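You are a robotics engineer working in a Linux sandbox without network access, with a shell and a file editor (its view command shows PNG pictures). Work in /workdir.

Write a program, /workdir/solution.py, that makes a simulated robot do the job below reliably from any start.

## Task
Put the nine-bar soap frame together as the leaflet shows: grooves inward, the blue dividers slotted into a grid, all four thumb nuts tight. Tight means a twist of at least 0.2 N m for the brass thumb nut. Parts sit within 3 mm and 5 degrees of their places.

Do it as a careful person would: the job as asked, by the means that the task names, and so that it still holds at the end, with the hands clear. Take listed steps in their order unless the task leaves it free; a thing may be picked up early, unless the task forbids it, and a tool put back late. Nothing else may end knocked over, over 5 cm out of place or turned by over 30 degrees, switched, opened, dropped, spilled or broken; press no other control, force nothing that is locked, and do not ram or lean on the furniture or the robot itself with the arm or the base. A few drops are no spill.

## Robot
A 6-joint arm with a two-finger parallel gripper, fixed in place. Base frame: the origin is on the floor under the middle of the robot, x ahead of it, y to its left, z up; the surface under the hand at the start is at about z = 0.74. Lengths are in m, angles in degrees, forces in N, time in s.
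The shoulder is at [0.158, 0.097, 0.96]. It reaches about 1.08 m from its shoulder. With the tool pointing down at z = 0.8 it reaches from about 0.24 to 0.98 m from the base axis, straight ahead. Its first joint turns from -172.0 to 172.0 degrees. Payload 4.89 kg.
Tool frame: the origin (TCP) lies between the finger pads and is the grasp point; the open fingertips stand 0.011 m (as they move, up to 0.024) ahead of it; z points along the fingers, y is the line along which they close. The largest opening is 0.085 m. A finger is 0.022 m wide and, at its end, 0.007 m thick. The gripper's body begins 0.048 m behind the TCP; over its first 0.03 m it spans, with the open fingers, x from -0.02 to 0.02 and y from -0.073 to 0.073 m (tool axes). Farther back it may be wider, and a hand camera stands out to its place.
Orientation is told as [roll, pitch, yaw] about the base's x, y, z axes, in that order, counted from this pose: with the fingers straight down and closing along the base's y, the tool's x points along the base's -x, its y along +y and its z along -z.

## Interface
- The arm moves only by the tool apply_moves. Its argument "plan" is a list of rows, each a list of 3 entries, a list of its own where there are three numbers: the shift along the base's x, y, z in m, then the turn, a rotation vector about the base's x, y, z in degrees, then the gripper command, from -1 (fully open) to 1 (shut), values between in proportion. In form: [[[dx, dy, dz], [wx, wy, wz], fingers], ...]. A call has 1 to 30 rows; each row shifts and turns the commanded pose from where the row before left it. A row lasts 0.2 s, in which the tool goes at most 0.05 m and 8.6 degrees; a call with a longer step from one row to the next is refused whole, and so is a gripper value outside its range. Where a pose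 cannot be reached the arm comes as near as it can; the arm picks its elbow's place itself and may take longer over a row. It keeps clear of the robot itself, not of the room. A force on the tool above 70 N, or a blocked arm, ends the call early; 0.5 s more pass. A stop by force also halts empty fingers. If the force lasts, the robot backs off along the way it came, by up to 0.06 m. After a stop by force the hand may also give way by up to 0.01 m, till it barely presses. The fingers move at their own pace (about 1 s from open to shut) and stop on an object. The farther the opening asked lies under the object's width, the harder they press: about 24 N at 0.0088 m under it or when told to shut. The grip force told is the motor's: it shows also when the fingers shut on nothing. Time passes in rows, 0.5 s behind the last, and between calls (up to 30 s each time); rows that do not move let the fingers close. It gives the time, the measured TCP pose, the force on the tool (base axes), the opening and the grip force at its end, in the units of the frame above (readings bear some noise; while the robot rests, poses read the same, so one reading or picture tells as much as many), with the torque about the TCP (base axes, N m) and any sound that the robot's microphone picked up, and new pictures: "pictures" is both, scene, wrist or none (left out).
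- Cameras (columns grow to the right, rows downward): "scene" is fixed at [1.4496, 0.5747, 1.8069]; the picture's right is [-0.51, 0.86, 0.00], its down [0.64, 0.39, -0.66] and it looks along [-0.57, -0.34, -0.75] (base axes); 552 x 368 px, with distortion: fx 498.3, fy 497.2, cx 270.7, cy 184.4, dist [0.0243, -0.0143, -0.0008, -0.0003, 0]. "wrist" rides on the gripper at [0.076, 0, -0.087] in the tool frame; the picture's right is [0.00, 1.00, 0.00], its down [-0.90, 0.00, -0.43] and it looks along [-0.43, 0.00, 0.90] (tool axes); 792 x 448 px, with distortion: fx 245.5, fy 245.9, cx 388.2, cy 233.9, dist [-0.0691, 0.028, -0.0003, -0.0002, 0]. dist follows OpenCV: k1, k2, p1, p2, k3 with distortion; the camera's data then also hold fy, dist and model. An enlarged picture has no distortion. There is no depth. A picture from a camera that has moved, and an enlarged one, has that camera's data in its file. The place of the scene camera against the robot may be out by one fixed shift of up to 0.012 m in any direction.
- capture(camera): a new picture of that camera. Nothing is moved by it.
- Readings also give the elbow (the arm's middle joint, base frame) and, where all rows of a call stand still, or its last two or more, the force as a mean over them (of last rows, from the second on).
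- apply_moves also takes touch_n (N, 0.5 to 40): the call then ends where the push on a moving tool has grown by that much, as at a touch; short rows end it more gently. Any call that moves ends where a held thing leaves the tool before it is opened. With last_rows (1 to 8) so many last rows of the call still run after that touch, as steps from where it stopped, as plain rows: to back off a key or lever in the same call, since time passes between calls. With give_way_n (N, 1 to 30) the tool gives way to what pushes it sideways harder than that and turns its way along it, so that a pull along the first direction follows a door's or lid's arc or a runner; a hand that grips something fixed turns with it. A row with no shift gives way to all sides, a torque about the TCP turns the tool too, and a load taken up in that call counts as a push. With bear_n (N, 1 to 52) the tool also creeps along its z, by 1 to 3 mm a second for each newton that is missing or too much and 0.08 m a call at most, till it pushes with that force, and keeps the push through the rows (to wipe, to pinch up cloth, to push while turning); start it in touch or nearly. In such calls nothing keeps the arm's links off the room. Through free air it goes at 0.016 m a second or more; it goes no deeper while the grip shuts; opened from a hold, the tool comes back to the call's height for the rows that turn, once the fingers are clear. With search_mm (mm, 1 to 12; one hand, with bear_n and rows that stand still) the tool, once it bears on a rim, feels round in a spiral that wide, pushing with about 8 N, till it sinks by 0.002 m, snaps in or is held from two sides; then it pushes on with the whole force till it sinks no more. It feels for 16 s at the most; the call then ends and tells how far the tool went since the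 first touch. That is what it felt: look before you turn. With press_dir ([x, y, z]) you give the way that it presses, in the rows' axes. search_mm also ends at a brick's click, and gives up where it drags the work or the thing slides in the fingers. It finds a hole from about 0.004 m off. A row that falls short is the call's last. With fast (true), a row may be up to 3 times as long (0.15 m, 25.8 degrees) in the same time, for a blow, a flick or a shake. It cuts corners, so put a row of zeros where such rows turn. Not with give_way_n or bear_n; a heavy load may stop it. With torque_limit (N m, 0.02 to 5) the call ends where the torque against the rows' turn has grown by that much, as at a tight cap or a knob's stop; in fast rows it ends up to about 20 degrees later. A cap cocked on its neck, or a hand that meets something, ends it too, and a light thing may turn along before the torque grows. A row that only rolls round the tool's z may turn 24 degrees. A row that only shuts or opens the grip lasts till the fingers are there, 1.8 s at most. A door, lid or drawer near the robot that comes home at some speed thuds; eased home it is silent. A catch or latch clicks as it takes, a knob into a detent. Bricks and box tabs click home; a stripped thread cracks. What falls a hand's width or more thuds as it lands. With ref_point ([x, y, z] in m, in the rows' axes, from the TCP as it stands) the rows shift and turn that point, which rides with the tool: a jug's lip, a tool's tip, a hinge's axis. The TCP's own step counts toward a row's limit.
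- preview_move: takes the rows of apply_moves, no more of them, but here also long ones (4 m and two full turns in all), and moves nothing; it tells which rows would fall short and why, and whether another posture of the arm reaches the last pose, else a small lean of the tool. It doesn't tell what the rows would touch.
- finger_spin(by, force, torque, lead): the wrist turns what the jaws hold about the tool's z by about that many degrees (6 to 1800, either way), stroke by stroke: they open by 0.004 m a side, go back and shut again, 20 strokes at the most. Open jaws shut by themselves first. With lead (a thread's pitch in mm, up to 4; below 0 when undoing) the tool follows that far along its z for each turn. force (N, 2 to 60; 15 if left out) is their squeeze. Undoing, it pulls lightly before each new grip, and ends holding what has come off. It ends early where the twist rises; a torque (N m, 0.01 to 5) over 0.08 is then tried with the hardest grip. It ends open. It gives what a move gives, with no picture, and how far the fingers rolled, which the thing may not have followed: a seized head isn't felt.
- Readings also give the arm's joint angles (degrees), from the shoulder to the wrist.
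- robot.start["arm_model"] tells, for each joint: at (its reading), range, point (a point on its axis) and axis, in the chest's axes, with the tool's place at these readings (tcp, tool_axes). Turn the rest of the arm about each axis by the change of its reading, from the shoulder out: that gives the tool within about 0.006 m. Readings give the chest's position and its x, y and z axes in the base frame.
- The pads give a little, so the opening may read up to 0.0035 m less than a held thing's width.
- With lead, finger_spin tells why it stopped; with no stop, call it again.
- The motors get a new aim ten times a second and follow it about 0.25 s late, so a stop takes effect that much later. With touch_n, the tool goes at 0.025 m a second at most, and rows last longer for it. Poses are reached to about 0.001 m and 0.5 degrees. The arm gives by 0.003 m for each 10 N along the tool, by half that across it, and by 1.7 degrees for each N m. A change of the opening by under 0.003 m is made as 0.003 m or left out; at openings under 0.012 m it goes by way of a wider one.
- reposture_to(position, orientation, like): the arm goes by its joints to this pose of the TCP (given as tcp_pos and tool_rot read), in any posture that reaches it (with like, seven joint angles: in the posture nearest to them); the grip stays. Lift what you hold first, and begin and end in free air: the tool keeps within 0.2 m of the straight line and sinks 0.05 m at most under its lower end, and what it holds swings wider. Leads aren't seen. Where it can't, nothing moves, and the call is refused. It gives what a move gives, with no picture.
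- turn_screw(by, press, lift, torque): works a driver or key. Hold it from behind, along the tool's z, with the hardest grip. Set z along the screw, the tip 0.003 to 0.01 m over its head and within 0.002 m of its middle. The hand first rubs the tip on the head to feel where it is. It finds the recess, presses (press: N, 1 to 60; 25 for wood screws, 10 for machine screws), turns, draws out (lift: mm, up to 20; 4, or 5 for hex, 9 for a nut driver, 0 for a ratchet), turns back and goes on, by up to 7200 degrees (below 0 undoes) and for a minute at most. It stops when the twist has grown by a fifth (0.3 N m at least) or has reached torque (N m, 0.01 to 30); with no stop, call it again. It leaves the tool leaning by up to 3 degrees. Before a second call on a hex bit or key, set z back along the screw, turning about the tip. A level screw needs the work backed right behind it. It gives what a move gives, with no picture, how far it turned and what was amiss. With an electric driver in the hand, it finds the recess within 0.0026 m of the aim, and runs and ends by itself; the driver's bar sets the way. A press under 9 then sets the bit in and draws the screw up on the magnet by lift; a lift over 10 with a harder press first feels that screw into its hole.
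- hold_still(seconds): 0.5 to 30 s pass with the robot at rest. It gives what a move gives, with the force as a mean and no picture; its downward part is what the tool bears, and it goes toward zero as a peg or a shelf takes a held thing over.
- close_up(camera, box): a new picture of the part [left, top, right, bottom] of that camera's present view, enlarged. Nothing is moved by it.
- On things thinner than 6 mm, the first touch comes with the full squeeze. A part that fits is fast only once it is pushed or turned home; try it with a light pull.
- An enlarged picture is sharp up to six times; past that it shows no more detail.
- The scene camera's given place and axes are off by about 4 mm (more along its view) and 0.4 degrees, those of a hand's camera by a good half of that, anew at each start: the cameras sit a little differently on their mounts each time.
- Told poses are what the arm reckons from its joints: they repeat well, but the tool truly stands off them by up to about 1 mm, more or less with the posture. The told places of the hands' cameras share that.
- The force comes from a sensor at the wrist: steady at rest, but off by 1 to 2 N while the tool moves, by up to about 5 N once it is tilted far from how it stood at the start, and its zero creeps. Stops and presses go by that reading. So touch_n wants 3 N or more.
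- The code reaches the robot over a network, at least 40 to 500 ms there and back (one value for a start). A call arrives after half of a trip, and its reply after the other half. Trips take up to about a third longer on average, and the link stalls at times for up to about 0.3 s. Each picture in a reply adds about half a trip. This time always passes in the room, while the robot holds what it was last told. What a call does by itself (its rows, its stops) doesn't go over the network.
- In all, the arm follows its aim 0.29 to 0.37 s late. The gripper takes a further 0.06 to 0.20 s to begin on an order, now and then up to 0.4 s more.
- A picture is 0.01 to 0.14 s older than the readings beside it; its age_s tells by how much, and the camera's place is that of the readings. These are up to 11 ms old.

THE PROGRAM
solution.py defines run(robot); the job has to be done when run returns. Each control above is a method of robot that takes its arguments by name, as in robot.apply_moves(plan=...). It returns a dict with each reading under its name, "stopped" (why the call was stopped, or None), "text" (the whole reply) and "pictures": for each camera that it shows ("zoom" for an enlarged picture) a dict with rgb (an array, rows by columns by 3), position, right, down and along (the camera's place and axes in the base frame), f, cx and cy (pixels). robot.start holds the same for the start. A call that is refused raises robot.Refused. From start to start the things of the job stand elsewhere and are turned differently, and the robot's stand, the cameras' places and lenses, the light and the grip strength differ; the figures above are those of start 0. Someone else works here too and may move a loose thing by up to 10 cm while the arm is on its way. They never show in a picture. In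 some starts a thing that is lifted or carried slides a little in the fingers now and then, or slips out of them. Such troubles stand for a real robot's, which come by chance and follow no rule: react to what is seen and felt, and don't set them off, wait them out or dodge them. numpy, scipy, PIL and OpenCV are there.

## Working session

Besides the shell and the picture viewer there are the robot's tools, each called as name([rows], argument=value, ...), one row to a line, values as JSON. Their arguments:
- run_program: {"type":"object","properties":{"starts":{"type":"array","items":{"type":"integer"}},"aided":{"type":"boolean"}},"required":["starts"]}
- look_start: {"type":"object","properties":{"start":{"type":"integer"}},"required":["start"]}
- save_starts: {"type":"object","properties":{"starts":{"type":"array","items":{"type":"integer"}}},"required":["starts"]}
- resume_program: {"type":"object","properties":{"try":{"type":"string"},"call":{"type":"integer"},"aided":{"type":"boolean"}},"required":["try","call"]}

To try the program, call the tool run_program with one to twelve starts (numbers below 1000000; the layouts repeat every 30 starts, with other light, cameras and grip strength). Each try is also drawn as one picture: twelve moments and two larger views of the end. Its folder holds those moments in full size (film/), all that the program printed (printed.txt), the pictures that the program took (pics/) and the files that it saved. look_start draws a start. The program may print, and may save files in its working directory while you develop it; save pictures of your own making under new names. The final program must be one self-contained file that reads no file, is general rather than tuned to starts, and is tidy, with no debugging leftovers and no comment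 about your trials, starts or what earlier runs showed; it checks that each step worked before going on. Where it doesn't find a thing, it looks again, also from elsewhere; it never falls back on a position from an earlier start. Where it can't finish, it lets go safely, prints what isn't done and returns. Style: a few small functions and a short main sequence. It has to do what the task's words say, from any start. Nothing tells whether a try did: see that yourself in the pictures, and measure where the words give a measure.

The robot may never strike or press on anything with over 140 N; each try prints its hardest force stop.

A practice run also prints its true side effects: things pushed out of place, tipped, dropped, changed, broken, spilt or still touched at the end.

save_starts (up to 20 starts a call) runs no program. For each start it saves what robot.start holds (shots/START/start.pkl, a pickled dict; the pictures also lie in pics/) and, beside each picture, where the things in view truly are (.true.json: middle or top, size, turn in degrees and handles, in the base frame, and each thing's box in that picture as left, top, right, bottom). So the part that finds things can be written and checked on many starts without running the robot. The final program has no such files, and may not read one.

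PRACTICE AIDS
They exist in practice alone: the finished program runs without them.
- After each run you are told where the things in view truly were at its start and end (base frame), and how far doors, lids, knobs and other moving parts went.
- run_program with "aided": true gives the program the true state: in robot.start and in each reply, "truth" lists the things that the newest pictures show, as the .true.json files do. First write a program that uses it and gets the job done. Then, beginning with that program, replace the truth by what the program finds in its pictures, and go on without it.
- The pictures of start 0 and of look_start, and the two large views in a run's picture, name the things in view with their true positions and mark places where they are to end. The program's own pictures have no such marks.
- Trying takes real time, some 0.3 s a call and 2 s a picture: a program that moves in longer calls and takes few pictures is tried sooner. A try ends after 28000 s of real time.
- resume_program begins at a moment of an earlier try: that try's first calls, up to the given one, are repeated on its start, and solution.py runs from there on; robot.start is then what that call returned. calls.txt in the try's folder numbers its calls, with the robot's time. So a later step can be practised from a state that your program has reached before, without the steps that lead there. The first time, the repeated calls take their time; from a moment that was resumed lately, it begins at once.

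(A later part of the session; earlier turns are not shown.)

```bash
cd /workdir/dev; cat p1_geom.py p2_shapes.py
```

```text
"""Assembles the nine-bar soap frame: long walls, end walls, dividers, thumb nuts.

Every part is found by fitting its known edges to camera pictures. Poses are 4x4 matrices in the
robot's base frame; a part's own frame lies in the middle of its top face, x along its length and
y toward its grooves.
"""
import re
from dataclasses import dataclass
from itertools import product

import cv2
import numpy as np
from scipy.ndimage import gaussian_filter1d, map_coordinates
from scipy.spatial import cKDTree
from scipy.spatial.transform import Rotation

MM = 0.001
TABLE_Z = 0.74
UP = np.array([0.0, 0.0, 1.0])


# ---------------------------------------------------------------- poses

def pose(position=(0, 0, 0), turn=(0, 0, 0)):
    """The pose with this position and this rotation vector in degrees."""
    matrix = np.eye(4)
    matrix[:3, :3] = Rotation.from_rotvec(turn, degrees=True).as_matrix()
    matrix[:3, 3] = position
    return matrix


def level(x, y, z, yaw=0.0):
    return pose((x, y, z), (0, 0, yaw))


def moved(matrix, shift, turn=(0, 0, 0)):
    """The pose shifted, and turned about its own origin, along the base's axes."""
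    return pose(place_of(matrix) + shift, turn) @ pose(-place_of(matrix)) @ matrix


def place_of(matrix):
    return matrix[:3, 3]


def turn_of(matrix):
    return Rotation.from_matrix(matrix[:3, :3]).as_rotvec(degrees=True)


def yaw_of(matrix):
    return np.degrees(np.arctan2(matrix[1, 0], matrix[0, 0]))


def tilt_of(matrix):
    return np.degrees(np.arccos(np.clip(abs(matrix[2, 2]), 0, 1)))


def carry(matrix, points):
    return np.asarray(points) @ matrix[:3, :3].T + matrix[:3, 3]


def inverse(matrix):
    return np.linalg.inv(matrix)


def unit(vectors):
    return vectors / (np.linalg.norm(vectors, axis=-1, keepdims=True) + 1e-12)


def dot(a, b):
    return np.sum(a * b, axis=-1)


def through(corners, step):
    """Points, at most a step apart, along the line through the corners."""
    corners = np.asarray(corners, float)
    return np.vstack([np.linspace(a, b, int(np.linalg.norm(b - a) / step) + 2) for a, b in zip(corners, corners[1:])])


def wrapped(angle, period=360.0):
    return (angle + period / 2) % period - period / 2


@dataclass
class Box:
    """A solid block: the pose of its middle and its half sizes."""
    pose: np.ndarray
    half: np.ndarray

    def distance(self, points):
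        beyond = np.abs(carry(inverse(self.pose), points)) - self.half
        return np.linalg.norm(np.maximum(beyond, 0), axis=-1) + np.minimum(beyond.max(axis=-1), 0)

    def surface(self, step=3 * MM):
        """A grid of points on all its faces."""
        ticks = [np.linspace(-half, half, int(2 * half / step) + 2) for half in self.half]
        faces = [np.meshgrid(*ticks[:axis], ticks[axis][[0, -1]], *ticks[axis + 1:]) for axis in range(3)]
        return carry(self.pose, np.vstack([np.stack(face, axis=-1).reshape(-1, 3) for face in faces]))

    def turned(self, turn):
        """The same block with its axes named anew, after this turn."""
        return Box(self.pose @ pose(turn=turn), np.abs(Rotation.from_rotvec(turn, degrees=True).inv().apply(self.half)))

    def hides(self, eye, points):
        """Which of the points lie behind the block, seen from the eye."""
        back = inverse(self.pose)
        start = carry(back, eye)
        ray = carry(back, points) - start + 1e-12
        ends = np.stack([(-self.half - start) / ray, (self.half - start) / ray])
        enter, leave = ends.min(axis=0).max(axis=-1), ends.max(axis=0).min(axis=-1)
        return (enter < leave) & (leave > 0) & (enter < 1 - 4 * MM / np.linalg.norm(ray, axis=-1))


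def block(frame, xs, ys, zs):
    """The block that spans these ranges, in mm, along the axes of the frame."""
    spans = np.array([xs, ys, zs]) * MM
    return Box(frame @ pose(spans.mean(axis=1)), np.abs(spans[:, 1] - spans[:, 0]) / 2)


# ---------------------------------------------------------------- the parts of the kit (mm)

STUDS = [(x, y) for x in (-131, 131) for y in (-88, 88)]
STUD_HEIGHT, THREAD, PITCH = 62, 6.5, 1.0
TIGHT, TIGHT_ENOUGH = 0.35, 0.22  # N m: the twist aimed at, and the least at which a weak grip may slip
BRIGHT, DARK = (0.33, 0.34, 0.33), (-0.33, -0.34, -0.33)
PALE_BLUE, BLUE, BRASS, PINK = (-0.25, 0.25, 1.0), (-1.0, 0.0, 1.0), (0.8, 0.5, -1.0), (1.0, -2.0, 1.0)


def edge(a, b, rounding=0.0, face=UP):
    """Sample rows [point, direction, outward, face normal, rounding] of the edge from a to b.

    The face lies to the left of the edge, seen along its normal from outside.
    """
    a, b = np.array(a, float), np.array(b, float)
    count = max(4, int(np.linalg.norm(b - a) / 3))
    along = unit(b - a)
    points = a + np.linspace(0, 1, count + 2)[1:-1, None] * (b - a)
    rest = np.concatenate([along, np.cross(along, face), face, [rounding * MM]])
    return np.hstack([points * MM, np.tile(rest, (count, 1))])


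def outline(corners, rounding=0.0):
    """The edges of a top face with these corners, given anticlockwise."""
    return np.vstack([edge((*a, 0), (*b, 0), rounding) for a, b in zip(corners, corners[1:] + corners[:1])])


def circle(centre, radius, count, rounding=0.0, hole=False, face=UP):
    angles = np.linspace(0, 2 * np.pi, count, endpoint=False)
    spokes = np.stack([np.cos(angles), np.sin(angles), 0 * angles], axis=1)
    outward = -spokes if hole else spokes
    return np.hstack([(centre + radius * spokes) * MM, np.cross(face, outward), outward,
                      np.tile([*face, rounding * MM], (count, 1))])


def strip_top(left, right, left_rounding, right_rounding):
    """The edges of a stretch of a divider's top between two chamfered ends."""
    return np.vstack([edge((left + 2, -1.5, 0), (right - 2, -1.5, 0), 0.2),
                      edge((right - 2, 1.5, 0), (left + 2, 1.5, 0), 0.2),
                      edge((right, -1.5, 0), (right, 1.5, 0), right_rounding),
                      edge((left, 1.5, 0), (left, -1.5, 0), left_rounding)])


def rectangle(left, right, width):
    return [(left, -width / 2), (right, -width / 2), (right, width / 2), (left, width / 2)]


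def grooved(length, width, grooves):
    """The corners of a wall's top, with grooves (middle, width, depth) in its +y side."""
    corners = rectangle(-length / 2, length / 2, width)
    for middle, wide, deep in sorted(grooves + [(-m, w, d) for m, w, d in grooves], reverse=True):
        corners[-1:-1] = [(middle + wide / 2, width / 2), (middle + wide / 2, width / 2 - deep),
                          (middle - wide / 2, width / 2 - deep), (middle - wide / 2, width / 2)]
    return corners


def edges_at(face, edges):
    """The edge samples of a top face, moved to a face with this pose."""
    return np.hstack([carry(face, edges[:, :3]), *(edges[:, k:k + 3] @ face[:3, :3].T for k in (3, 6, 9)), edges[:, 12:]])


def sides(length, width, height, slots=(), turn=90):
    """The edges of both broad faces. Slots are cut from the top, or with a turn of -90 from the bottom."""
    face = pose((0, 0, -height * MM / 2), (turn, 0, 0)) @ pose((0, 0, width * MM / 2))
    edges = outline(grooved(length, height, list(slots)), 0.3)
    return np.vstack([edges_at(level(0, 0, 0, yaw) @ face, edges) for yaw in (0, 180)])


def nut_face(boss):
    """The rim and the bore of a thumb nut, from a side on which its middle stands out by this much."""
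    return np.vstack([circle((0, 0, -boss), 12.7, 48, 1.4), circle((0, 0, 0), 3.3, 24, hole=True)])


@dataclass(eq=False)
class Shape:
    """A kind of part.

    Each of its colours weighs the channels so that it may be brighter than what borders it. rest is the
    height of its top as it waits on the table, and entry how far it goes down from first meeting the frame.
    """
    name: str
    size: tuple
    colours: tuple
    edges: np.ndarray
    rest: float
    seats: list = ()
    entry: float = 0.0


def opposite_seats(x, y, z, yaw):
    return [level(0, 0, 0, side) @ level(x * MM, y * MM, z * MM, yaw) for side in (0, 180)]


BASE = Shape("frame base", (290, 200, 16), (DARK,),
             np.vstack([outline(rectangle(-145, 145, 200), 1.0),
                        *(circle((x, y, STUD_HEIGHT), 2.0, 16, hole=True) for x, y in STUDS)]), 16)
LONG_WALL = Shape("long wall", (290, 20, 50), (BRIGHT,),
                  np.vstack([outline(grooved(290, 20, [(112.5, 16.5, 5), (35, 4.6, 4)]), 0.4),
                             *(circle((x, 0, 0), 3.75, 16, hole=True) for x in (-131, 131)), sides(290, 20, 50)]),
                  50, opposite_seats(0, -88, 50, 0), 62)
END_WALL = Shape("end wall", (164, 15, 50), (BRIGHT,),
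                 np.vstack([outline(grooved(164, 15, [(26, 4.6, 4)]), 0.4), sides(164, 15, 50)]),
                 50, opposite_seats(112.5, 0, 50, 90), 50)
LONG_DIVIDER = Shape("long divider", (216, 3, 64), (PALE_BLUE, BLUE),
                     np.vstack([strip_top(-108, -37.3, 3, 2.2), strip_top(-32.7, 32.7, 2.2, 2.2),
                                strip_top(37.3, 108, 2.2, 3), sides(216, 3, 64, [(35, 4.6, 32)])]),
                     72, opposite_seats(0, -26, 64, 0), 50)
SHORT_DIVIDER = Shape("short divider", (162, 3, 64), (PALE_BLUE, BLUE),
                      np.vstack([strip_top(-81, 81, 3, 3), sides(162, 3, 64, [(26, 4.6, 32)], -90)]),
                      72, opposite_seats(35, 0, 64, 90), 64)
NUT = Shape("thumb nut", (26, 26, 16), (BRASS, BRIGHT),
            np.vstack([nut_face(0), edges_at(pose((0, 0, -16 * MM), (0, 180, 0)), nut_face(4))]),
            16, [level(x * MM, y * MM, 66 * MM) for x, y in STUDS], 12)
LEAFLET_FOOT = Shape("leaflet's foot", (420, 2, 2), (BRIGHT,), edge((-210, 0, 0), (210, 0, 0)), 0)
LEAFLET = Shape("leaflet", (500, 297, 2), (), None, 0)
HOLDER = Shape("divider holder", (140, 132, 24), (), None, 24)
LEAFLET_SLOPE, SOAP_HEIGHT = 63, 60

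WALLS, DIVIDERS = (LONG_WALL, END_WALL), (LONG_DIVIDER, SHORT_DIVIDER)
KIT = (*WALLS, *DIVIDERS, NUT)


@dataclass(eq=False)
class Part:
    """A thing of the kit.

    While it is held, grip is its pose in the tool's frame and home the pose it was taken from.
    Once it has been fitted, seat is its pose on the base.
    """
    shape: Shape
    pose: np.ndarray
    grip: np.ndarray = None
    home: np.ndarray = None
    seat: np.ndarray = None
    tight: bool = False

    def box(self):
        length, width, height = self.shape.size
        return block(self.pose, (-length / 2, length / 2), (-width / 2, width / 2), (-height, 0))

    def middle(self):
        return place_of(self.box().pose)

    def flipped(self, turn):
        """The part as it would be, turned about its middle."""
        middle = pose((0, 0, -self.shape.size[2] * MM / 2))
        return Part(self.shape, self.pose @ middle @ pose(turn=turn) @ inverse(middle))

    def corners(self, margin, heights=(0,)):
        """The corners of its top face, widened by the margin, at these heights over it (mm)."""
        xs, ys = ((-size / 2 - margin, size / 2 + margin) for size in self.shape.size[:2])
        return carry(self.pose, np.array(list(product(xs, ys, heights))) * MM)
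```

```bash
cd /workdir/dev; cat p3_vision.py p3b_fallen.py
```

```text
# ---------------------------------------------------------------- fitting edges to pictures

TURNED_UP = 0.45  # A face that looks upward by this much is lit well enough to stand out.


class View:
    """A picture with its camera; mount is the correction of the camera's told pose."""

    def __init__(self, picture, mount=None, blockers=()):
        self.image = np.asarray(picture["rgb"], np.float32)
        self.told = np.eye(4)
        self.told[:3, :3] = Rotation.from_matrix(
            np.column_stack([picture[axis] for axis in ("right", "down", "along")])).as_matrix()
        self.told[:3, 3] = picture["position"]
        self.mount = np.eye(4) if mount is None else mount
        self.focal = np.array([picture["f"], picture.get("fy", picture["f"])])
        self.centre = np.array([picture["cx"], picture["cy"]]) - 0.5
        self.lens = picture.get("dist", np.zeros(5))
        self.blockers = list(blockers)

    @property
    def pose(self):
        return self.told @ self.mount

    def pixels(self, points):
        local = carry(inverse(self.pose), points)
        depth = np.maximum(local[..., 2], 1e-3)
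        x, y = np.clip(local[..., 0] / depth, -3, 3), np.clip(local[..., 1] / depth, -3, 3)
        k1, k2, p1, p2, k3 = self.lens
        r2 = x * x + y * y
        inner = np.minimum(r2, 3.5)
        gain = 1 + inner * (k1 + inner * (k2 + inner * k3))
        bent = np.stack([x * gain + 2 * p1 * x * y + p2 * (r2 + 2 * x * x),
                         y * gain + 2 * p2 * x * y + p1 * (r2 + 2 * y * y)], axis=-1)
        return self.centre + self.focal * bent

    def shows(self, points, others=()):
        pixels = self.pixels(points)
        shown = np.all((pixels > 3) & (pixels < np.array(self.image.shape[1::-1]) - 4), axis=-1)
        for box in [*self.blockers, *others]:
            shown &= ~box.hides(place_of(self.pose), points)
        return shown


def seen_edges(view, part, others):
    """The edge samples of the part's upper faces in this view: points in its frame, pixels, and pixels per m outward."""
    edges = part.shape.edges[part.shape.edges[:, 9:12] @ part.pose[2, :3] > TURNED_UP]
    points, along, outward, face, rounding = np.split(edges, [3, 6, 9, 12], axis=1)
    ray = unit(carry(inverse(part.pose), place_of(view.pose)) - points)
    across = unit(np.cross(along, ray))
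    flank = dot(ray, outward) > 0
    points = points - rounding * (outward + face) + rounding * np.where(flank[:, None], unit(outward + face), across)
    placed = carry(part.pose, points)
    keep = view.shows(placed, others) & (dot(ray, face) > 0.15) & ~(flank & (rounding[:, 0] > 0.9 * MM))
    pixels = view.pixels(placed)
    tangent = unit(view.pixels(carry(part.pose, points + 0.1 * MM * along)) - pixels)
    step = (view.pixels(carry(part.pose, points + 0.1 * MM * across)) - pixels) / (0.1 * MM)
    step -= dot(step, tangent)[:, None] * tangent
    return points[keep], pixels[keep], step[keep]


def edge_profiles(view, colour, pixels, normals, offsets):
    """How steeply the colour falls at these offsets, in pixels, across each edge sample."""
    grey = view.image @ np.float32(colour)
    line = pixels[:, None] + offsets[:, None] * normals[:, None]
    aside = normals[:, None, ::-1] * (1, -1)
    values = np.mean([map_coordinates(grey, (line + k * aside).T[::-1], order=1, mode="nearest").T
                      for k in (-1, 0, 1)], axis=0)
    return -2 * gaussian_filter1d(values, 1.6, axis=1, order=1, mode="nearest")


def find_edges(view, part, others, reach):
    """Where the picture has the part's edges, searched within reach (m) of where they should be."""
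    points, pixels, step = seen_edges(view, part, others)
    if len(points) == 0:
        return points, pixels, step, np.zeros(0)
    normals, span = unit(step), np.maximum(np.linalg.norm(step, axis=1) * reach, 1.5)[:, None]
    offsets = np.arange(-np.ceil(span.max()) - 1, np.ceil(span.max()) + 1.1, 0.5)
    fall = np.max([edge_profiles(view, colour, pixels, normals, offsets) for colour in part.shape.colours], axis=0)
    left, middle, right = fall[:, :-2], fall[:, 1:-1], fall[:, 2:]
    peaks = (middle >= left) & (middle > right) & (np.abs(offsets[1:-1]) <= span)
    merit = np.where(peaks, np.sqrt(np.maximum(middle, 0)) * (1 - 0.6 * (offsets[1:-1] / span) ** 2), 0)
    rows, best = np.arange(len(points)), merit.argmax(axis=1)
    left, middle, right = left[rows, best], middle[rows, best], right[rows, best]
    offset = offsets[best + 1] + 0.25 * (left - right) / np.minimum(left - 2 * middle + right, -1e-6)
    trust = np.where(merit[rows, best] > 0, np.clip((middle - 1.5) / 5, 0, 1), 0)
    return points, pixels + np.clip(offset, -span[:, 0], span[:, 0])[:, None] * normals, step, trust


def nudge(change):
    """The small pose given as three shifts in mm and three turns in degrees."""
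    return pose(change[:3] * MM, change[3:])


def change_of(matrix):
    return np.concatenate([place_of(matrix) / MM, turn_of(matrix)])


def edge_equations(view, part, others, reach):
    """Misfits in mm, their weights, and their slopes for a nudge of the part and of the camera."""
    points, found, step, trust = find_edges(view, part, others, reach)
    placed, gauge = carry(part.pose, points), step / (dot(step, step)[:, None] * MM)
    pixels = view.pixels(placed)
    misfit = dot(found - pixels, gauge)
    slope = np.stack([dot(view.pixels(placed + 0.01 * MM * axis) - pixels, gauge) / 0.01 for axis in np.eye(3)], axis=1)
    slopes = []
    for frame in (part.pose, view.pose):
        local = slope @ frame[:3, :3]
        slopes.append(np.hstack([local, np.radians(np.cross(carry(inverse(frame), placed) / MM, local))]))
    pixel_size = np.linalg.norm(gauge, axis=1)
    limit = np.maximum(reach / MM, 1.2 * pixel_size)
    weight = trust * np.maximum(1 - (misfit / limit) ** 2, 0) ** 2
    return misfit, weight, 1 / (0.3 ** 2 + pixel_size ** 2), slopes[0], -slopes[1]


def all_equations(views, parts, others, reach):
    for view, part in product(views, parts):
        hiding = [*others, *(other.box() for other in parts if other is not part)]
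        yield part, edge_equations(view, part, hiding, reach)


def match_of(views, parts, others=()):
    """The shares of the lengthwise and of the crosswise edges, as far as in view, that the views bear out."""
    hits, crosswise = [], []
    for _, (_, weight, _, slopes, _) in all_equations(views, parts, others, 1.3 * MM):
        hits.extend(weight > 0.2)
        crosswise.extend(np.abs(slopes[:, 0]) > 0.4)
    hits, crosswise = np.array(hits, bool), np.array(crosswise, bool)
    return np.array([hits[group].mean() for group in (~crosswise, crosswise) if group.sum() >= 4] or [0.0])


def fit(views, parts, spread, reach=2 * MM, others=(), about=None, calibrate=False):
    """Moves the parts, as one rigid body, onto their edges in the views.

    spread tells how far (mm and degrees, about these axes or else the first part's) they may lie from their
    present pose. With calibrate the camera's mount is fitted too. Returns how well they match in the end.
    """
    start = axes = parts[0].pose if about is None else about
    mount = views[0].mount
    prior = 1 / np.concatenate([spread, [3, 3, 3, 0.4, 0.4, 0.4] if calibrate else [1e-4] * 6]) ** 2
    for now in np.geomspace(reach, 0.5 * MM, 6)[[0, 0, 1, 2, 3, 4, 5]]:
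        normal = np.diag(prior)
        pull = -prior * np.concatenate([change_of(inverse(start) @ axes),
                                        change_of(inverse(mount) @ views[0].mount)])
        for part, (misfit, weight, sharpness, of_part, of_camera) in all_equations(views, parts, others, now):
            slopes = np.hstack([of_part @ adjoint(inverse(part.pose) @ axes), of_camera])
            normal += slopes.T @ (slopes * (weight * sharpness)[:, None])
            pull += slopes.T @ (misfit * weight * sharpness)
        change = np.linalg.solve(normal, pull)
        motion = axes @ nudge(change[:6]) @ inverse(axes)
        axes = motion @ axes
        for part in parts:
            part.pose = motion @ part.pose
        for view in views if calibrate else ():
            view.mount = view.mount @ nudge(change[6:])
    return match_of(views, parts, others)


def adjoint(matrix):
    """Tells a nudge about one frame as a nudge about another; matrix is the first seen from the second."""
    rotation = matrix[:3, :3]
    lever = np.radians(np.cross(place_of(matrix) / MM, rotation.T).T)
    return np.block([[rotation, lever], [np.zeros((3, 3)), rotation]])


# ---------------------------------------------------------------- searching pictures for a part

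def grid_about(centre, half, step, z):
    offsets = np.arange(-round(half / step), round(half / step) + 1) * step
    xs, ys = np.meshgrid(centre[0] + offsets, centre[1] + offsets)
    return np.stack([xs, ys, np.full_like(xs, z)], axis=-1)


def from_above(view, points):
    """The view's colours at a grid of points."""
    pixels = view.pixels(points).astype(np.float32)
    shrink = np.linalg.norm(np.diff(pixels[len(pixels) // 2], axis=0), axis=1)[len(pixels) // 2]
    image = cv2.GaussianBlur(view.image, (0, 0), max(0.4 * shrink, 0.3))
    return cv2.remap(image, pixels[..., 0], pixels[..., 1], cv2.INTER_LINEAR)


def edge_field(views, colour, points, others):
    """For a level grid of points: the direction in which the colour falls there, up to length 1."""
    total, count = 0, 0
    for view in views:
        grey = cv2.GaussianBlur(from_above(view, points) @ np.float32(colour), (0, 0), 0.8)
        fall = -np.stack(np.gradient(grey)[::-1], axis=-1)
        shown = view.shows(points, others)[..., None]
        total = total + shown * fall / (np.linalg.norm(fall, axis=-1, keepdims=True) + 4)
        count = count + shown
    return np.float32(total / np.maximum(count, 1))


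def edge_stencil(edges, yaw, step):
    """A two-channel kernel that averages an edge field along these edges, turned by yaw."""
    edges, turn = edges[(edges[:, 2] == 0) & (edges[:, 11] == 1)], level(0, 0, 0, yaw)[:2, :2]
    spots, outward = edges[:, :2] @ turn.T / step, edges[:, 6:8] @ turn.T
    half = np.ceil(np.abs(spots).max(axis=0)).astype(int) + 1
    stencil = np.zeros((2 * half[1] + 1, 2 * half[0] + 1, 2), np.float32)
    low = np.floor(spots).astype(int)
    for corner in product((0, 1), repeat=2):
        share = np.prod(1 - np.abs(spots - low - corner), axis=1, keepdims=True)
        np.add.at(stencil, tuple((low + corner + half).T[::-1]), share * outward / len(edges))
    return stencil


def search(views, shape, centre, half, step, z=None, others=(), yaws=None, most=6):
    """The likeliest level poses of a shape within half (m) of the centre, as (score, Part), best first."""
    z = TABLE_Z + shape.rest * MM if z is None else z
    radius = shape.size[0] * MM / 2
    points = grid_about(centre, half + radius, step, z)
    field = edge_field(views, shape.colours[0], points, others)
    if yaws is None:
        yaws = [0.0] if shape is NUT else np.arange(0, 180, np.degrees(1.5 * step / radius))
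    best, best_yaw = np.full(points.shape[:2], -1.0), np.zeros(points.shape[:2])
    for yaw in yaws:
        stencil = edge_stencil(shape.edges, yaw, step)
        score = sum(cv2.filter2D(field[..., k], -1, stencil[..., k], borderType=cv2.BORDER_CONSTANT) for k in (0, 1))
        best_yaw[score > best] = yaw
        best = np.maximum(best, score)
    best[np.abs(points[..., :2] - centre[:2]).max(axis=-1) > half] = -1
    found = []
    while len(found) < most and best.max() > 0:
        spot = np.unravel_index(best.argmax(), best.shape)
        part = Part(shape, level(*points[spot], best_yaw[spot]))
        found.append((best[spot], part))
        best[part.box().distance(points) < 12 * MM] = -1
    return found


# ---------------------------------------------------------------- parts that lie any way

def poses_from(places, axes):
    poses = np.tile(np.eye(4), (len(places), 1, 1))
    poses[:, :3, :3], poses[:, :3, 3] = axes, places
    return poses


def contrast(views, shape, poses, every=4):
    """For each of the poses: how clearly the views show the upper faces of the shape there, from -1 to 1."""
    points, outward, face = (shape.edges[::every, k:k + 3] @ poses[:, :3, :3].transpose(0, 2, 1) for k in (0, 6, 9))
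    upper, total = face[..., 2] > TURNED_UP, 0
    for view in views:
        grey = view.image @ np.float32(shape.colours[0])
        inner, outer = (map_coordinates(grey, view.pixels(poses[:, None, :3, 3] + points + step * outward).T[::-1],
                                        order=1, mode="nearest").T for step in (-1.5 * MM, 1.5 * MM))
        total = total + (inner - outer) / (np.abs(inner - outer) + 15)
    return np.sum(total * upper, axis=1) / np.maximum(upper.sum(axis=1), 1) / len(views)


def line_in_space(views, view, line):
    """The pose of a straight edge that one view shows as if it lay level: where the other views agree most."""
    eye, ends = place_of(view.pose), carry(line.pose, [(-0.06, 0, 0), (0.06, 0, 0)])
    heights = np.array([(z - rise, z + rise) for z in np.arange(TABLE_Z, TABLE_Z + 0.125, 4 * MM)
                        for rise in np.arange(-0.03, 0.031, 3 * MM)])
    ends = eye + (ends - eye) * ((heights - eye[2]) / (ends[:, 2] - eye[2]))[..., None]
    along = unit(ends[:, 1] - ends[:, 0])
    inward = unit(np.cross(UP, along))
    poses = poses_from(ends.mean(axis=1), np.stack([along, inward, np.cross(along, inward)], axis=-1))
    return poses[contrast(views, line.shape, poses, 2).argmax()]


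def bar_at_line(views, shape, line):
    """The wall or divider that has one of its long upper edges on this line, and its contrast."""
    _, width, height = np.multiply(shape.size, MM)
    corners = np.array(list(product([0], (-width / 2, width / 2), (-height, 0))))
    poses = []
    for roll in (pose(turn=(angle, 0, 0)) for angle in np.arange(-150, 151, 6)):
        corner = max(carry(roll, corners), key=lambda corner: corner[2] - 2 * corner[1])
        poses += [line @ pose((shift, 0, 0) - corner) @ roll for shift in np.arange(-0.06, 0.061, 3 * MM)]
    scores = contrast(views, shape, np.array(poses))
    return scores.max(), Part(shape, poses[scores.argmax()])


def bar_guesses(views, shape, centre, half, known):
    """Poses of a wall or divider that lies any way, from the long straight edges that no known thing explains."""
    length = 0.8 * shape.size[0]
    line = Shape("edge", (length, 2, 2), shape.colours, edge((-length / 2, 0, 0), (length / 2, 0, 0)), 0)
    masks, guesses = [Box(box.pose, box.half + 2 * MM) for box in known], []
    for view in views:
        for _, seen in search([view], line, centre, half, 2 * MM, others=masks, yaws=np.arange(0, 360, 1.5), most=10):
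            guesses.append(bar_at_line(views, shape, line_in_space(views, view, seen)))
    return [part for _, part in sorted(guesses, key=lambda guess: -guess[0])]
```

```bash
cd /workdir/dev; cat p4_arm.py p5_cam.py
```

```text
# ---------------------------------------------------------------- the arm

POINTING_DOWN = pose(turn=(0, 180, 0))
UPPER_ARM, FOREARM, WRIST_ASIDE, WRIST_AHEAD, HAND_LENGTH = 0.425, 0.392, 0.134, 0.1, 0.242
LINK_RADIUS, ROLL_RANGE = 0.042, 169
CLEAR_Z, LOW_LOOK_Z, OVER_LEAFLET_Z = 0.838, 0.9, 1.08
FELL_SHORT = "it fell short"


def hand_down(position, yaw, lean=(0, 0, 0)):
    """The tool's pose with the fingers down, leant by a rotation vector and then turned by yaw."""
    return level(*position, yaw) @ pose(turn=lean) @ POINTING_DOWN


def yaw_and_lean(tool):
    lean = unit(np.cross(-UP, tool[:3, 2])) * tilt_of(tool)
    yaw = yaw_of(pose(turn=-lean) @ tool @ POINTING_DOWN)
    return yaw, carry(level(0, 0, 0, -yaw), lean)


@dataclass
class Posture:
    """How the arm stands for a pose of the tool."""
    slack: float
    swing: float
    roll: float
    links: np.ndarray

    def is_possible(self):
        return 5 * MM < self.slack < 0.62 and abs(self.swing) < 165 and abs(self.roll) < ROLL_RANGE

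    def ease(self):
        return self.is_possible(), -abs(self.roll)


class Arm:
    """Moves the robot and keeps its last readings."""

    def __init__(self, robot):
        self.robot, self.reply = robot, robot.start
        self.shoulder = np.add(robot.start["chest position"], robot.start["arm_model"]["point"][0])
        self.aim, self.opening = self.tool, 0.03

    @property
    def tool(self):
        turn = Rotation.from_euler("xyz", self.reply["tool_rot"], degrees=True).as_rotvec(degrees=True)
        return pose(self.reply["tcp_pos"], turn) @ POINTING_DOWN

    @property
    def width(self):
        return self.reply["grip_width"]

    def posture(self, tool):
        """The reach left over, the first and last joint's angles, and points along the forearm and wrist."""
        ahead, fingers = tool[:3, 2], tool[:3, 1]
        centre = place_of(tool) - HAND_LENGTH * ahead
        x, y, _ = centre - self.shoulder
        swing = np.arctan2(y, x) - np.arcsin(min(WRIST_ASIDE / np.hypot(x, y), 1))
        aside = np.array([-np.sin(swing), np.cos(swing), 0])
        outward = unit(np.cross(ahead, aside))
        knee = centre - WRIST_AHEAD * outward
        hinge = knee - WRIST_ASIDE * aside
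        span = np.linalg.norm(hinge - self.shoulder)
        line = (hinge - self.shoulder) / span
        foot = (span ** 2 + UPPER_ARM ** 2 - FOREARM ** 2) / (2 * span)
        elbow = self.shoulder + foot * line + np.sqrt(max(UPPER_ARM ** 2 - foot ** 2, 0)) * np.cross(line, aside)
        roll = np.arctan2(fingers @ outward, fingers @ np.cross(outward, ahead))
        links = through([elbow, hinge, knee - 0.15 * aside, knee, centre, centre + 0.14 * ahead], 0.02)
        return Posture(UPPER_ARM + FOREARM - span, np.degrees(swing), np.degrees(roll), links)

    def drawn_in(self, tool, slack=10 * MM):
        """The pose, drawn toward the shoulder till the arm has this much reach left over."""
        while self.posture(tool).slack < slack:
            tool = moved(tool, 2 * MM * unit((self.shoulder - place_of(tool)) * (1, 1, 0)))
        return tool

    def within_reach(self, tool):
        """The pose, drawn in and turned as far as the arm needs."""
        tool = self.drawn_in(tool)
        roll = self.posture(tool).roll
        return tool @ pose(turn=(0, 0, np.clip(roll, -ROLL_RANGE, ROLL_RANGE) - roll))

    def path(self, start, goal, step=0.04):
        """Poses along a line, as straight as the arm reaches; the hand turns the way that its last joint allows."""
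        ends = []
        for tool in (start, goal):
            (yaw, lean), posture = yaw_and_lean(tool), self.posture(tool)
            free_yaw = posture.swing - posture.roll
            ends.append(np.array([*place_of(tool), free_yaw + wrapped(yaw - free_yaw), *lean]))
        change = ends[1] - ends[0]
        count = max(np.linalg.norm(change[:3]) / step, (abs(change[3]) + np.linalg.norm(change[4:])) / 8)
        between = [hand_down(v[:3], v[3], v[4:]) for v in np.linspace(*ends, int(count) + 2)[1:-1]]
        return [*(self.drawn_in(tool, 2 * MM) for tool in between), goal]

    def follow(self, poses, openings=None, **options):
        """Goes through the poses, with these openings of the fingers. Returns why it stopped early, or None."""
        rows = []
        for goal, self.opening in zip(poses, openings or len(poses) * [self.opening]):
            shift, turn = place_of(goal) - place_of(self.aim), turn_of(goal @ inverse(self.aim))
            count = int(max(np.linalg.norm(shift) / 0.049, np.linalg.norm(turn) / 8.5)) + 1
            shift, turn = np.round(shift / count, 4), np.round(turn / count, 2)
            rows += count * [[shift.tolist(), turn.tolist(), float(np.clip(1 - self.opening / 0.0425, -1, 1))]]
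            self.aim = moved(self.aim, count * shift, count * turn)
        for first in range(0, len(rows), 30):
            self.reply = self.robot.apply_moves(plan=rows[first:first + 30], **options)
            if self.reply["stopped"]:
                self.aim = self.tool
                return self.reply["stopped"]
        return None

    def move(self, *goals, step=0.04, **options):
        """Goes from goal to goal. Returns why it did not get to the last, or None."""
        poses = [self.aim]
        for goal in goals:
            poses += self.path(poses[-1], goal, step)
        stopped = self.follow(poses[1:] + 2 * poses[-1:], **options)
        off = change_of(inverse(self.aim) @ self.tool)
        if np.linalg.norm(off[:3]) > 4 or np.linalg.norm(off[3:]) > 2:
            self.aim, stopped = self.tool, stopped or FELL_SHORT
            note('SHORT', off)  #DBG
        return stopped

    def settle(self, goal, tolerance=(0.2, 0.2, 1.0, 0.11, 0.11, 0.11)):
        """Brings the tool to the goal within the tolerance (mm and degrees, in its own axes).

        The motors make no step under 1 mm or half a degree, and so each move ends a little off, by
        chance. An axis that is off is stepped away and back till it lands well; the others stay put.
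        """
        self.move(goal)
        for attempt in range(24):
            off = change_of(inverse(goal) @ self.tool)
            wrong = np.abs(off) > np.multiply(tolerance, 1 + attempt / 24)
            if not wrong.any():
                break
            aim = self.aim @ nudge(-0.3 * off * wrong)
            away = aim @ nudge(np.multiply(wrong, (2, 2, -2, 1.1, 1.1, 1.1)) * (1 + attempt * 0.13 % 0.5))
            self.follow([moved(away, 4 * MM * wrong[4] * UP), aim, aim, aim])
        note('settle', attempt, off)  #DBG

    def set_opening(self, opening):
        self.opening = opening
        return self.follow([self.aim])

    def rise_to(self, height, step=0.04):
        """Goes up to this height: straight, as far as the arm reaches."""
        way = max(height - self.aim[2, 3], 0)
        rises = [*np.linspace(0, way, int(way / step) + 2)[1:], way, way]
        self.follow([self.within_reach(moved(self.aim, rise * UP)) for rise in rises])

    def press(self, force):
        """Pushes along the fingers with this force, giving way to the sides."""
        self.follow(20 * [self.aim], bear_n=force, give_way_n=2)
        self.aim = self.tool
        note('press', self.reply['tcp_pos'], self.reply['ft_force'], self.reply['stopped'])  #DBG

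    def spin(self, torque):
        """Screws on what stands between the fingers. Returns the twist at which it stopped, in N m, or 0."""
        self.reply = self.robot.finger_spin(by=1800, force=50, torque=torque, lead=PITCH)
        self.aim, self.opening = self.tool, self.width
        note('spin', self.reply['fingers rolled'], self.reply['strokes'], self.reply['stopped'], self.reply['tcp_pos'], self.reply['tool_rot'], self.width)  #DBG
        why = self.reply["stopped"] or ""
        slipped_at = re.search(r"([\d.]+) N m", why)
        return torque if "torque asked" in why else float(slipped_at[1]) if slipped_at else 0.0


# ---------------------------------------------------------------- the hand's camera

class Eye:
    """The camera on the hand, with the correction of its mount."""

    def __init__(self, arm):
        self.arm, self.mount = arm, np.eye(4)
        self.picture = arm.robot.start["pictures"]["wrist"]
        self.seat = inverse(arm.tool) @ View(self.picture).told

    def tool_in(self, view):
        return view.told @ inverse(self.seat)

    def look(self, points=None):
        """An enlarged picture of these points, or of all that lies ahead of the fingers."""
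        height, width = self.picture["rgb"].shape[:2]
        box = np.array([0, 0, width, 0.8 * height])
        if points is not None:
            plain = View(self.picture, self.mount)
            plain.told = self.arm.tool @ self.seat
            pixels = plain.pixels(points)
            low, high = np.clip([pixels.min(axis=0) - 12, pixels.max(axis=0) + 12], box[:2], box[2:])
            size = np.maximum(high - low, (width / 6, height / 6))
            corner = np.clip((low + high - size) / 2, 0, (width, height) - size)
            box = np.concatenate([corner, corner + size])
        reply = self.arm.robot.close_up(camera="wrist", box=[int(v) for v in box])
        view = View(reply["pictures"]["zoom"], self.mount)
        # The camera's told place is not quite in step with the tool's; what counts is the tool's.
        view.told = moved(view.told, place_of(self.arm.tool) - place_of(self.tool_in(view)))
        view.blockers = hand_blocks(self.tool_in(view), self.arm.width)
        return view


def hand_blocks(tool, opening):
    """Blocks that cover the gripper."""
    gap, tip = opening / MM / 2, 25
    blocks = [block(tool, (-24, 24), (-75, 75), (-75, -45))]
    for side in (-1, 1):
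        blocks += [block(tool, (-13, 13), (side * (gap - 1), side * (gap + 11)), (-20, tip)),
                   block(tool, (-21, 21), (side * min(gap - 1, 12), side * (gap + 42)), (-45, -14))]
    return blocks
```

```bash
cd /workdir/dev; cat p6_plan.py p7_bench.py
```

```text
# ---------------------------------------------------------------- choosing a grasp

LIFT = 0.065
PAD = 11  # mm: half the width of a finger


def fingertip(gap):
    """How far (mm) the fingertips stand ahead of the TCP when each is this far from the middle."""
    return np.sqrt(57 ** 2 - (gap - 5) ** 2) - 32.5


def hand_points(opening):
    """Points on the outside of the gripper and its camera, in the tool's frame."""
    gap = opening / MM / 2
    tip = fingertip(gap)
    finger = through([(PAD, gap, tip), (PAD, gap + 7, tip), (PAD, gap + 13, tip - 37), (20, gap + 31, tip - 48),
                      (20, gap + 31, tip - 58), (20, 68, -75), (38, 45, -95)], 4)
    camera = list(product(range(56, 100, 8), range(-32, 40, 8), [-72]))
    return np.vstack([camera, *(finger * (x, y, 1) for x in (-1, -0.5, 0, 0.5, 1) for y in (-1, 1))]) * MM


def backed(tool, distance):
    return tool @ pose((0, 0, -distance))


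@dataclass
class Grasp:
    """Takes a block from its top by its y sides: shifted along it, leant across it by tip and along it by rake.

    A tipped grasp hooks the block's upper edge, and rolls the block over its foot into line with the fingers.
    """
    box: Box
    along: float = 0
    tip: float = 0
    rake: float = 0

    def effort(self):
        return abs(self.tip) + 0.7 * abs(self.rake) + 0.2 * abs(self.along)

    def rolled(self, share):
        """How the block has moved when this share of the roll is done."""
        foot = self.box.pose @ pose(self.box.half * (0, -np.sign(self.tip), -1))
        return foot @ pose(turn=(share * self.tip, 0, 0)) @ inverse(foot)

    def stage(self, share=0.0, play=6.0):
        """The tool's pose and opening when this share of the roll is done, with this play (mm) at each finger."""
        _, width, height = 2 * self.box.half / MM
        side, slant, depth = np.copysign(1, self.tip), self.tip * (1 - share), min(32, height - 4)
        (cos_slant, cos_rake), (sin_slant, sin_rake) = (np.abs(f(np.radians([slant, self.rake]))) for f in (np.cos, np.sin))
        gap = ((width + play) * cos_slant + depth * sin_slant + play) / 2
        on_side = pose(np.array([self.along, -side * (width / 2 + play), height / 2 - depth]) * MM, (slant, 0, 0))
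        pads = pose(np.array([0, side * gap, PAD * (cos_rake + sin_rake)]) * MM, (0, self.rake, 0)) @ POINTING_DOWN
        tool = self.rolled(share) @ self.box.pose @ on_side @ backed(pads, (fingertip(gap - play) - PAD) * MM)
        return tool, 2 * gap * MM


def grasps_of(part):
    box = part.box()
    if part.shape is NUT:
        return [Grasp(Box(box.pose @ level(0, 0, 0, yaw), box.half), rake=rake)
                for yaw, rake in product(range(0, 360, 15), range(-35, 36, 5))]
    if part.shape in WALLS:
        choices = product(range(-45, 46, 15), range(-44, 45, 4), range(-30, 31, 6))
    else:
        choices = product([-15 if part.shape is LONG_DIVIDER else 0], [0], range(-21, 22, 3))
    return [Grasp(box, *choice) for box, choice in product((box, box.turned((0, 0, 180))), choices)]


def clearance(arm, tool, opening, obstacles):
    """How far the hand and the wrist keep from a tree of obstacle points and from the table."""
    hand = carry(tool, hand_points(opening))
    return min(obstacles.query(hand, distance_upper_bound=0.02)[0].min(), 3 * (hand[:, 2].min() - TABLE_Z),
               obstacles.query(arm.posture(tool).links, distance_upper_bound=0.07)[0].min() - LINK_RADIUS - 5 * MM)


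def tightness(arm, stages, obstacles):
    """The price of coming in to the first of these poses with their openings, and going through the others."""
    stages = [*stages, *((backed(stages[0][0], distance), stages[0][1]) for distance in (0.03, LIFT))]
    if not all(arm.posture(tool).is_possible() for tool, _ in stages):
        return np.inf
    room = min(clearance(arm, *stage, obstacles) for stage in stages) / MM
    tightness.room = room  #DBG
    return 0.5 * max(12 - room, 0) + 10 * max(6 - room, 0)


def best_grasp(arm, grasps, obstacles, surcharge):
    """The price of the cheapest grasp that the arm reaches, with its surcharge, and that grasp."""
    least, best = np.inf, None
    for grasp in sorted(grasps, key=Grasp.effort):
        if grasp.effort() >= least:
            break
        price = grasp.effort() + tightness(arm, [grasp.stage(), grasp.stage(1, 2)], obstacles)
        if price < least and (price := price + surcharge(grasp)) < least:
            least, best = price, grasp
            best.room, best.cost = tightness.room, price  #DBG
    return least, best


# ---------------------------------------------------------------- what lies on the table

ON_TABLE = (5, 5, 0.01, 0.01, 0.01, 3)
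ANY_WAY = (2, 2, 3, 1, 2, 1)
MATCH = 0.4


class Trouble(Exception):
    """A step did not work."""


def best_way_round(views, part, others=(), reach=4 * MM):
    """Fits a part that stands on the table; a wall is tried with its grooves to either side."""
    ways = [Part(part.shape, part.pose @ level(0, 0, 0, yaw)) for yaw in ((0, 180) if part.shape in WALLS else (0,))]
    matches = [fit(views, [way], ON_TABLE, reach, others) for way in ways]
    best = np.argmax([match.mean() for match in matches])
    part.pose = ways[best].pose
    return matches[best].min()


def mottle(view, base):
    """How uneven the picture is where the base's plain dark top would be."""
    shades = from_above(view, carry(base.pose, grid_about((0, 0), 0.08, 0.01, 0))).mean(axis=-1)
    return shades.std() / shades.mean()


def soap_points(views, centre, others):
    """Points on top of the pink soap bars that lie about the kit."""
    top = grid_about(centre, 0.6, 4 * MM, TABLE_Z + SOAP_HEIGHT * MM)
    pink, other = False, False
    for view, points in product(views, (top, top - (SOAP_HEIGHT - 5) * MM * UP)):
        colours, shown = from_above(view, points), view.shows(points, others)
        is_pink = colours @ np.float32(PINK) > 0.07 * colours.sum(axis=-1) + 5
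        pink, other = pink | (shown & is_pink & (points is top)), other | (shown & ~is_pink)
    return top[pink & ~other]


def find_leaflet(views, base):
    """The leaflet's face, which leans back from its foot beside the base, in a list; or an empty list."""
    found = []
    for side in (0, 180):
        spot = base.pose @ level(0, 0, 0, side) @ pose((0, 0.28, 0))
        found += search(views, LEAFLET_FOOT, place_of(spot), 0.15, 3 * MM, others=[base.box()],
                        yaws=yaw_of(spot) + np.arange(-16, 17), most=1)
    found.sort(key=lambda hit: -hit[0])
    note('leaflet', [(round(float(f[0]), 2), show(f[1].pose @ pose((0, .0965, 0)))) for f in found])  #DBG
    face = pose(turn=(LEAFLET_SLOPE, 0, 0)) @ pose((0, LEAFLET.size[1] * MM / 2, 0))
    return [Part(LEAFLET, foot.pose @ face) for _, foot in found[:1]]


class Bench:
    """The base, the parts fitted to it, the parts that wait, and what else stands in the way."""

    def __init__(self, robot):
        self.arm = Arm(robot)
        self.eye = Eye(self.arm)
        self.base, self.fitted, self.loose, self.held = None, [], [], None
        self.leaflet, self.holder, self.soap = [], [], np.zeros((0, 3))

    @property
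    def frame(self):
        return [self.base, *self.fitted]

    def free_seats(self, shape):
        return [seat for seat in shape.seats if not any(part.seat is seat for part in self.fitted)]

    def waiting(self, shape):
        return [part for part in self.loose if part.shape is shape]

    def missing(self, shape):
        in_hand = self.held is not None and self.held.shape is shape
        return len(self.free_seats(shape)) - len(self.waiting(shape)) - in_hand

    def boxes(self, but=None):
        return [part.box() for part in self.frame + self.loose if part is not but]

    def obstacles(self, but=None):
        studs = [(x * MM, y * MM, z * MM) for x, y in STUDS for z in range(2, STUD_HEIGHT + 1, 3)]
        boxes = self.boxes(but) + [part.box() for part in self.leaflet + self.holder]
        return cKDTree(np.vstack([self.soap, carry(self.base.pose, studs), *(box.surface() for box in boxes)]))

    def is_clear(self, tool):
        """Tells whether the hand and what it holds stay above the kit and away from the things that stand taller."""
        points = carry(tool, hand_points(self.arm.opening))
        if self.held:
            points = np.vstack([points, Part(self.held.shape, tool @ self.held.grip).box().surface(0.02)])
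        links = self.arm.posture(tool).links
        return points[:, 2].min() > CLEAR_Z and all(
            box.distance(points).min() > 12 * MM and box.distance(links).min() > LINK_RADIUS
            for box in (part.box() for part in self.leaflet + self.loose))

    def travel(self, goal):
        """Goes up as far as is needed to clear everything, across, and down to the goal."""
        arm = self.arm
        for height in np.arange(min(arm.aim[2, 3], goal[2, 3]), 1.2, 0.01):
            corners = [arm.within_reach(moved(tool, (height - tool[2, 3]) * UP)) if tool[2, 3] < height else tool
                       for tool in (arm.aim, goal)]
            if all(self.is_clear(tool) for tool in [corners[0], *arm.path(*corners)]):
                break
        if height > max(0.93, arm.aim[2, 3], goal[2, 3]): note('  high', height)  #DBG
        stopped = arm.move(*corners, goal, step=0.02 if self.held else 0.04)
        if stopped == FELL_SHORT:
            stopped = arm.move(corners[1], goal, step=0.02)
        if stopped:
            raise Trouble(f"the arm was stopped on its way: {stopped}")

    def look(self, points=None):
        """A picture from the hand, in which what it holds counts as blocking the view."""
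        view = self.eye.look(points)
        if self.held:
            view.blockers.append(Part(self.held.shape, self.arm.tool @ self.held.grip).box())
        return view

    def looks_from(self, stations, z, points=None):
        """Pictures from over these stations (x, y and the hand's yaw, along the base's axes)."""
        swing = self.arm.posture(hand_down(place_of(self.base.pose), 0)).swing
        base = level(*place_of(self.base.pose), swing + wrapped(yaw_of(self.base.pose) - swing, 180))
        if self.arm.posture(self.arm.aim).roll > 0:
            stations = stations[::-1]
        views = []
        for x, y, yaw in stations:
            self.travel(self.arm.within_reach(hand_down((*carry(base, (x, y, 0))[:2], z), yaw_of(base) + yaw)))
            views.append(self.look(points))
        return views

    def overview(self, x=0.0, y=0.0):
        return self.looks_from([(x, y, 90), (x, y, 0), (x, y, -90)], OVER_LEAFLET_Z)

    def frame_points(self):
        return self.base.corners(5, (0, STUD_HEIGHT))

    def find_base(self):
        """Finds the base in the scene's picture, and then from above. Returns the views from above, or None."""
        scene = View(self.arm.robot.capture(camera="scene")["pictures"]["scene"])
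        hits = search([scene], BASE, self.arm.shoulder + (0.25, 0, 0), 0.9, 6 * MM)
        guesses = [part for _, part in sorted(hits, key=lambda hit: mottle(scene, hit[1]) - hit[0])]
        for self.base in ([self.base] if self.base else []) + guesses:
            views = self.overview()
            for _, self.base in search(views[-1:], BASE, place_of(self.base.pose), 0.13, 3 * MM, most=1):
                if fit(views[-1:], [self.base], (5, 5, 5, 0.01, 0.01, 3), 5 * MM).min() > MATCH:
                    self.base.pose[2, 3] = TABLE_Z + BASE.rest * MM
                    return views
        return None

    def calibrate(self, high):
        """Fits the mount of the hand's camera to these views of the base and to closer ones."""
        low = self.looks_from([(0.04, 0, 90), (-0.02, 0, 0), (-0.04, 0, -90)], LOW_LOOK_Z, self.frame_points())
        for reach in (8 * MM, 2 * MM):
            fit(high + low, [self.base], ON_TABLE, reach, calibrate=True)
        match = min(match_of([view], [self.base]).mean() for view in high + low)
        note('calibrated', round(match, 2), show(self.base.pose), change_of(low[0].mount))  #DBG
        self.eye.mount = low[0].mount if match > 0.3 else np.eye(4)
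        return match > 0.3

    def survey(self):
        """Finds the base, calibrates the hand's camera on it, and finds all the rest."""
        for _ in range(3):
            self.arm.rise_to(OVER_LEAFLET_Z)
            if (views := self.find_base()) and self.calibrate(views):
                self.leaflet = find_leaflet(views, self.base)
                self.take_stock(views)
                return self.find_holder()
        raise Trouble("the frame's base was not found")

    def find_holder(self):
        """The holder lies under the middle of the waiting dividers."""
        if dividers := [part.pose for part in self.loose if part.shape in DIVIDERS]:
            x, y, _ = place_of(np.mean(dividers, axis=0))
            self.holder = [Part(HOLDER, level(x, y, TABLE_Z + HOLDER.rest * MM, yaw_of(dividers[0])))]

    def take_stock(self, overview):
        """Finds the loose parts anew. While some are missing it also looks from all round the base."""
        self.loose = []
        for station in [None, (0.25, 0), (-0.25, 0), (0, 0.2), (0, -0.2)]:
            views = self.overview(*station) if station else overview
            for shape in KIT:
                self.find_loose(views, shape)
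            if not any(self.missing(shape) > (shape in DIVIDERS and bool(self.waiting(shape))) for shape in KIT):
                break
        self.soap = soap_points(overview, place_of(self.base.pose), self.boxes())

    def find_loose(self, views, shape):
        """Adds the parts of this shape that the views show and that aren't known yet."""
        if (missing := self.missing(shape)) <= 0:
            return
        centre, screen, found = place_of(self.eye.tool_in(views[0])), [part.box() for part in self.leaflet], []
        for score, part in search(views, shape, centre, 0.48, 2 * MM, others=screen, most=14):
            if all(other.box().distance(part.box().surface(0.01)).min() > 2 * MM for other in self.fitted + self.loose):
                found.append((score + best_way_round(views, part, self.boxes()), part))
        found.sort(key=lambda hit: -hit[0])
        note('search', shape.name, [(round(float(score), 2), show(part.pose)) for score, part in found[:missing + 1]])  #DBG
        self.loose += [part for score, part in found[:missing] if score > (1.0 if shape is LONG_WALL else 1.33)]

    def refit_frame(self, views):
        """Follows the frame as a whole and then each part in its play. Returns how well the whole matches."""
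        before = self.base.pose  #DBG
        match = fit(views, self.frame, (3, 3, 0.5, 0.02, 0.02, 1), 3 * MM, [part.box() for part in self.loose])
        note('frame', match, change_of(inverse(before) @ self.base.pose))  #DBG
        for part in self.fitted if match.max() > MATCH else ():
            before = part.pose  #DBG
            fit(views, [part], (0.5, 0.5, 0.05, 0.01, 0.01, 0.2), 1.5 * MM, self.boxes(but=part))
            note('   ', part.shape.name, change_of(inverse(before) @ part.pose)[[0, 1, 5]], change_of(inverse(self.base.pose @ part.seat) @ part.pose)[[0, 1, 2, 5]])  #DBG
        return match

    def shift_frame(self, motion):
        for part in self.frame:
            part.pose = motion @ part.pose

    def find_frame(self, views):
        """Follows the frame to where it now stands, even if it has been moved."""
        mark = (self.fitted or [self.base])[0]
        last = mark.pose
        if self.refit_frame(views).min() > MATCH:
            return
        for _, guess in search(views, mark.shape, place_of(last), 0.15, 3 * MM, z=last[2, 3],
                               yaws=yaw_of(last) + np.arange(-45, 46)):
            self.shift_frame(guess.pose @ inverse(mark.pose))
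            if self.refit_frame(views).min() > MATCH:
                return
        self.shift_frame(last @ inverse(mark.pose))
        raise Trouble("the frame is not to be seen")

    def seat_pose(self, shape, seat):
        """Where a part belongs: its ends follow the grooves of the walls as these really stand."""
        place = self.base.pose @ seat
        guides = [part for part in self.fitted if part.shape is (END_WALL if shape is LONG_DIVIDER else LONG_WALL)]
        if shape in (LONG_WALL, NUT):
            return place
        ends = []
        for end in carry(place, [(side * shape.size[0] * MM / 2, 0, 0) for side in (-1, 1)]):
            guide = min(guides, key=lambda part: part.box().distance(end))
            ends.append(carry(guide.pose @ inverse(self.base.pose @ guide.seat), end))
        x, y, _ = ends[1] - ends[0]
        return level(*np.mean(ends, axis=0)[:2], place[2, 3], np.degrees(np.arctan2(y, x)))
```

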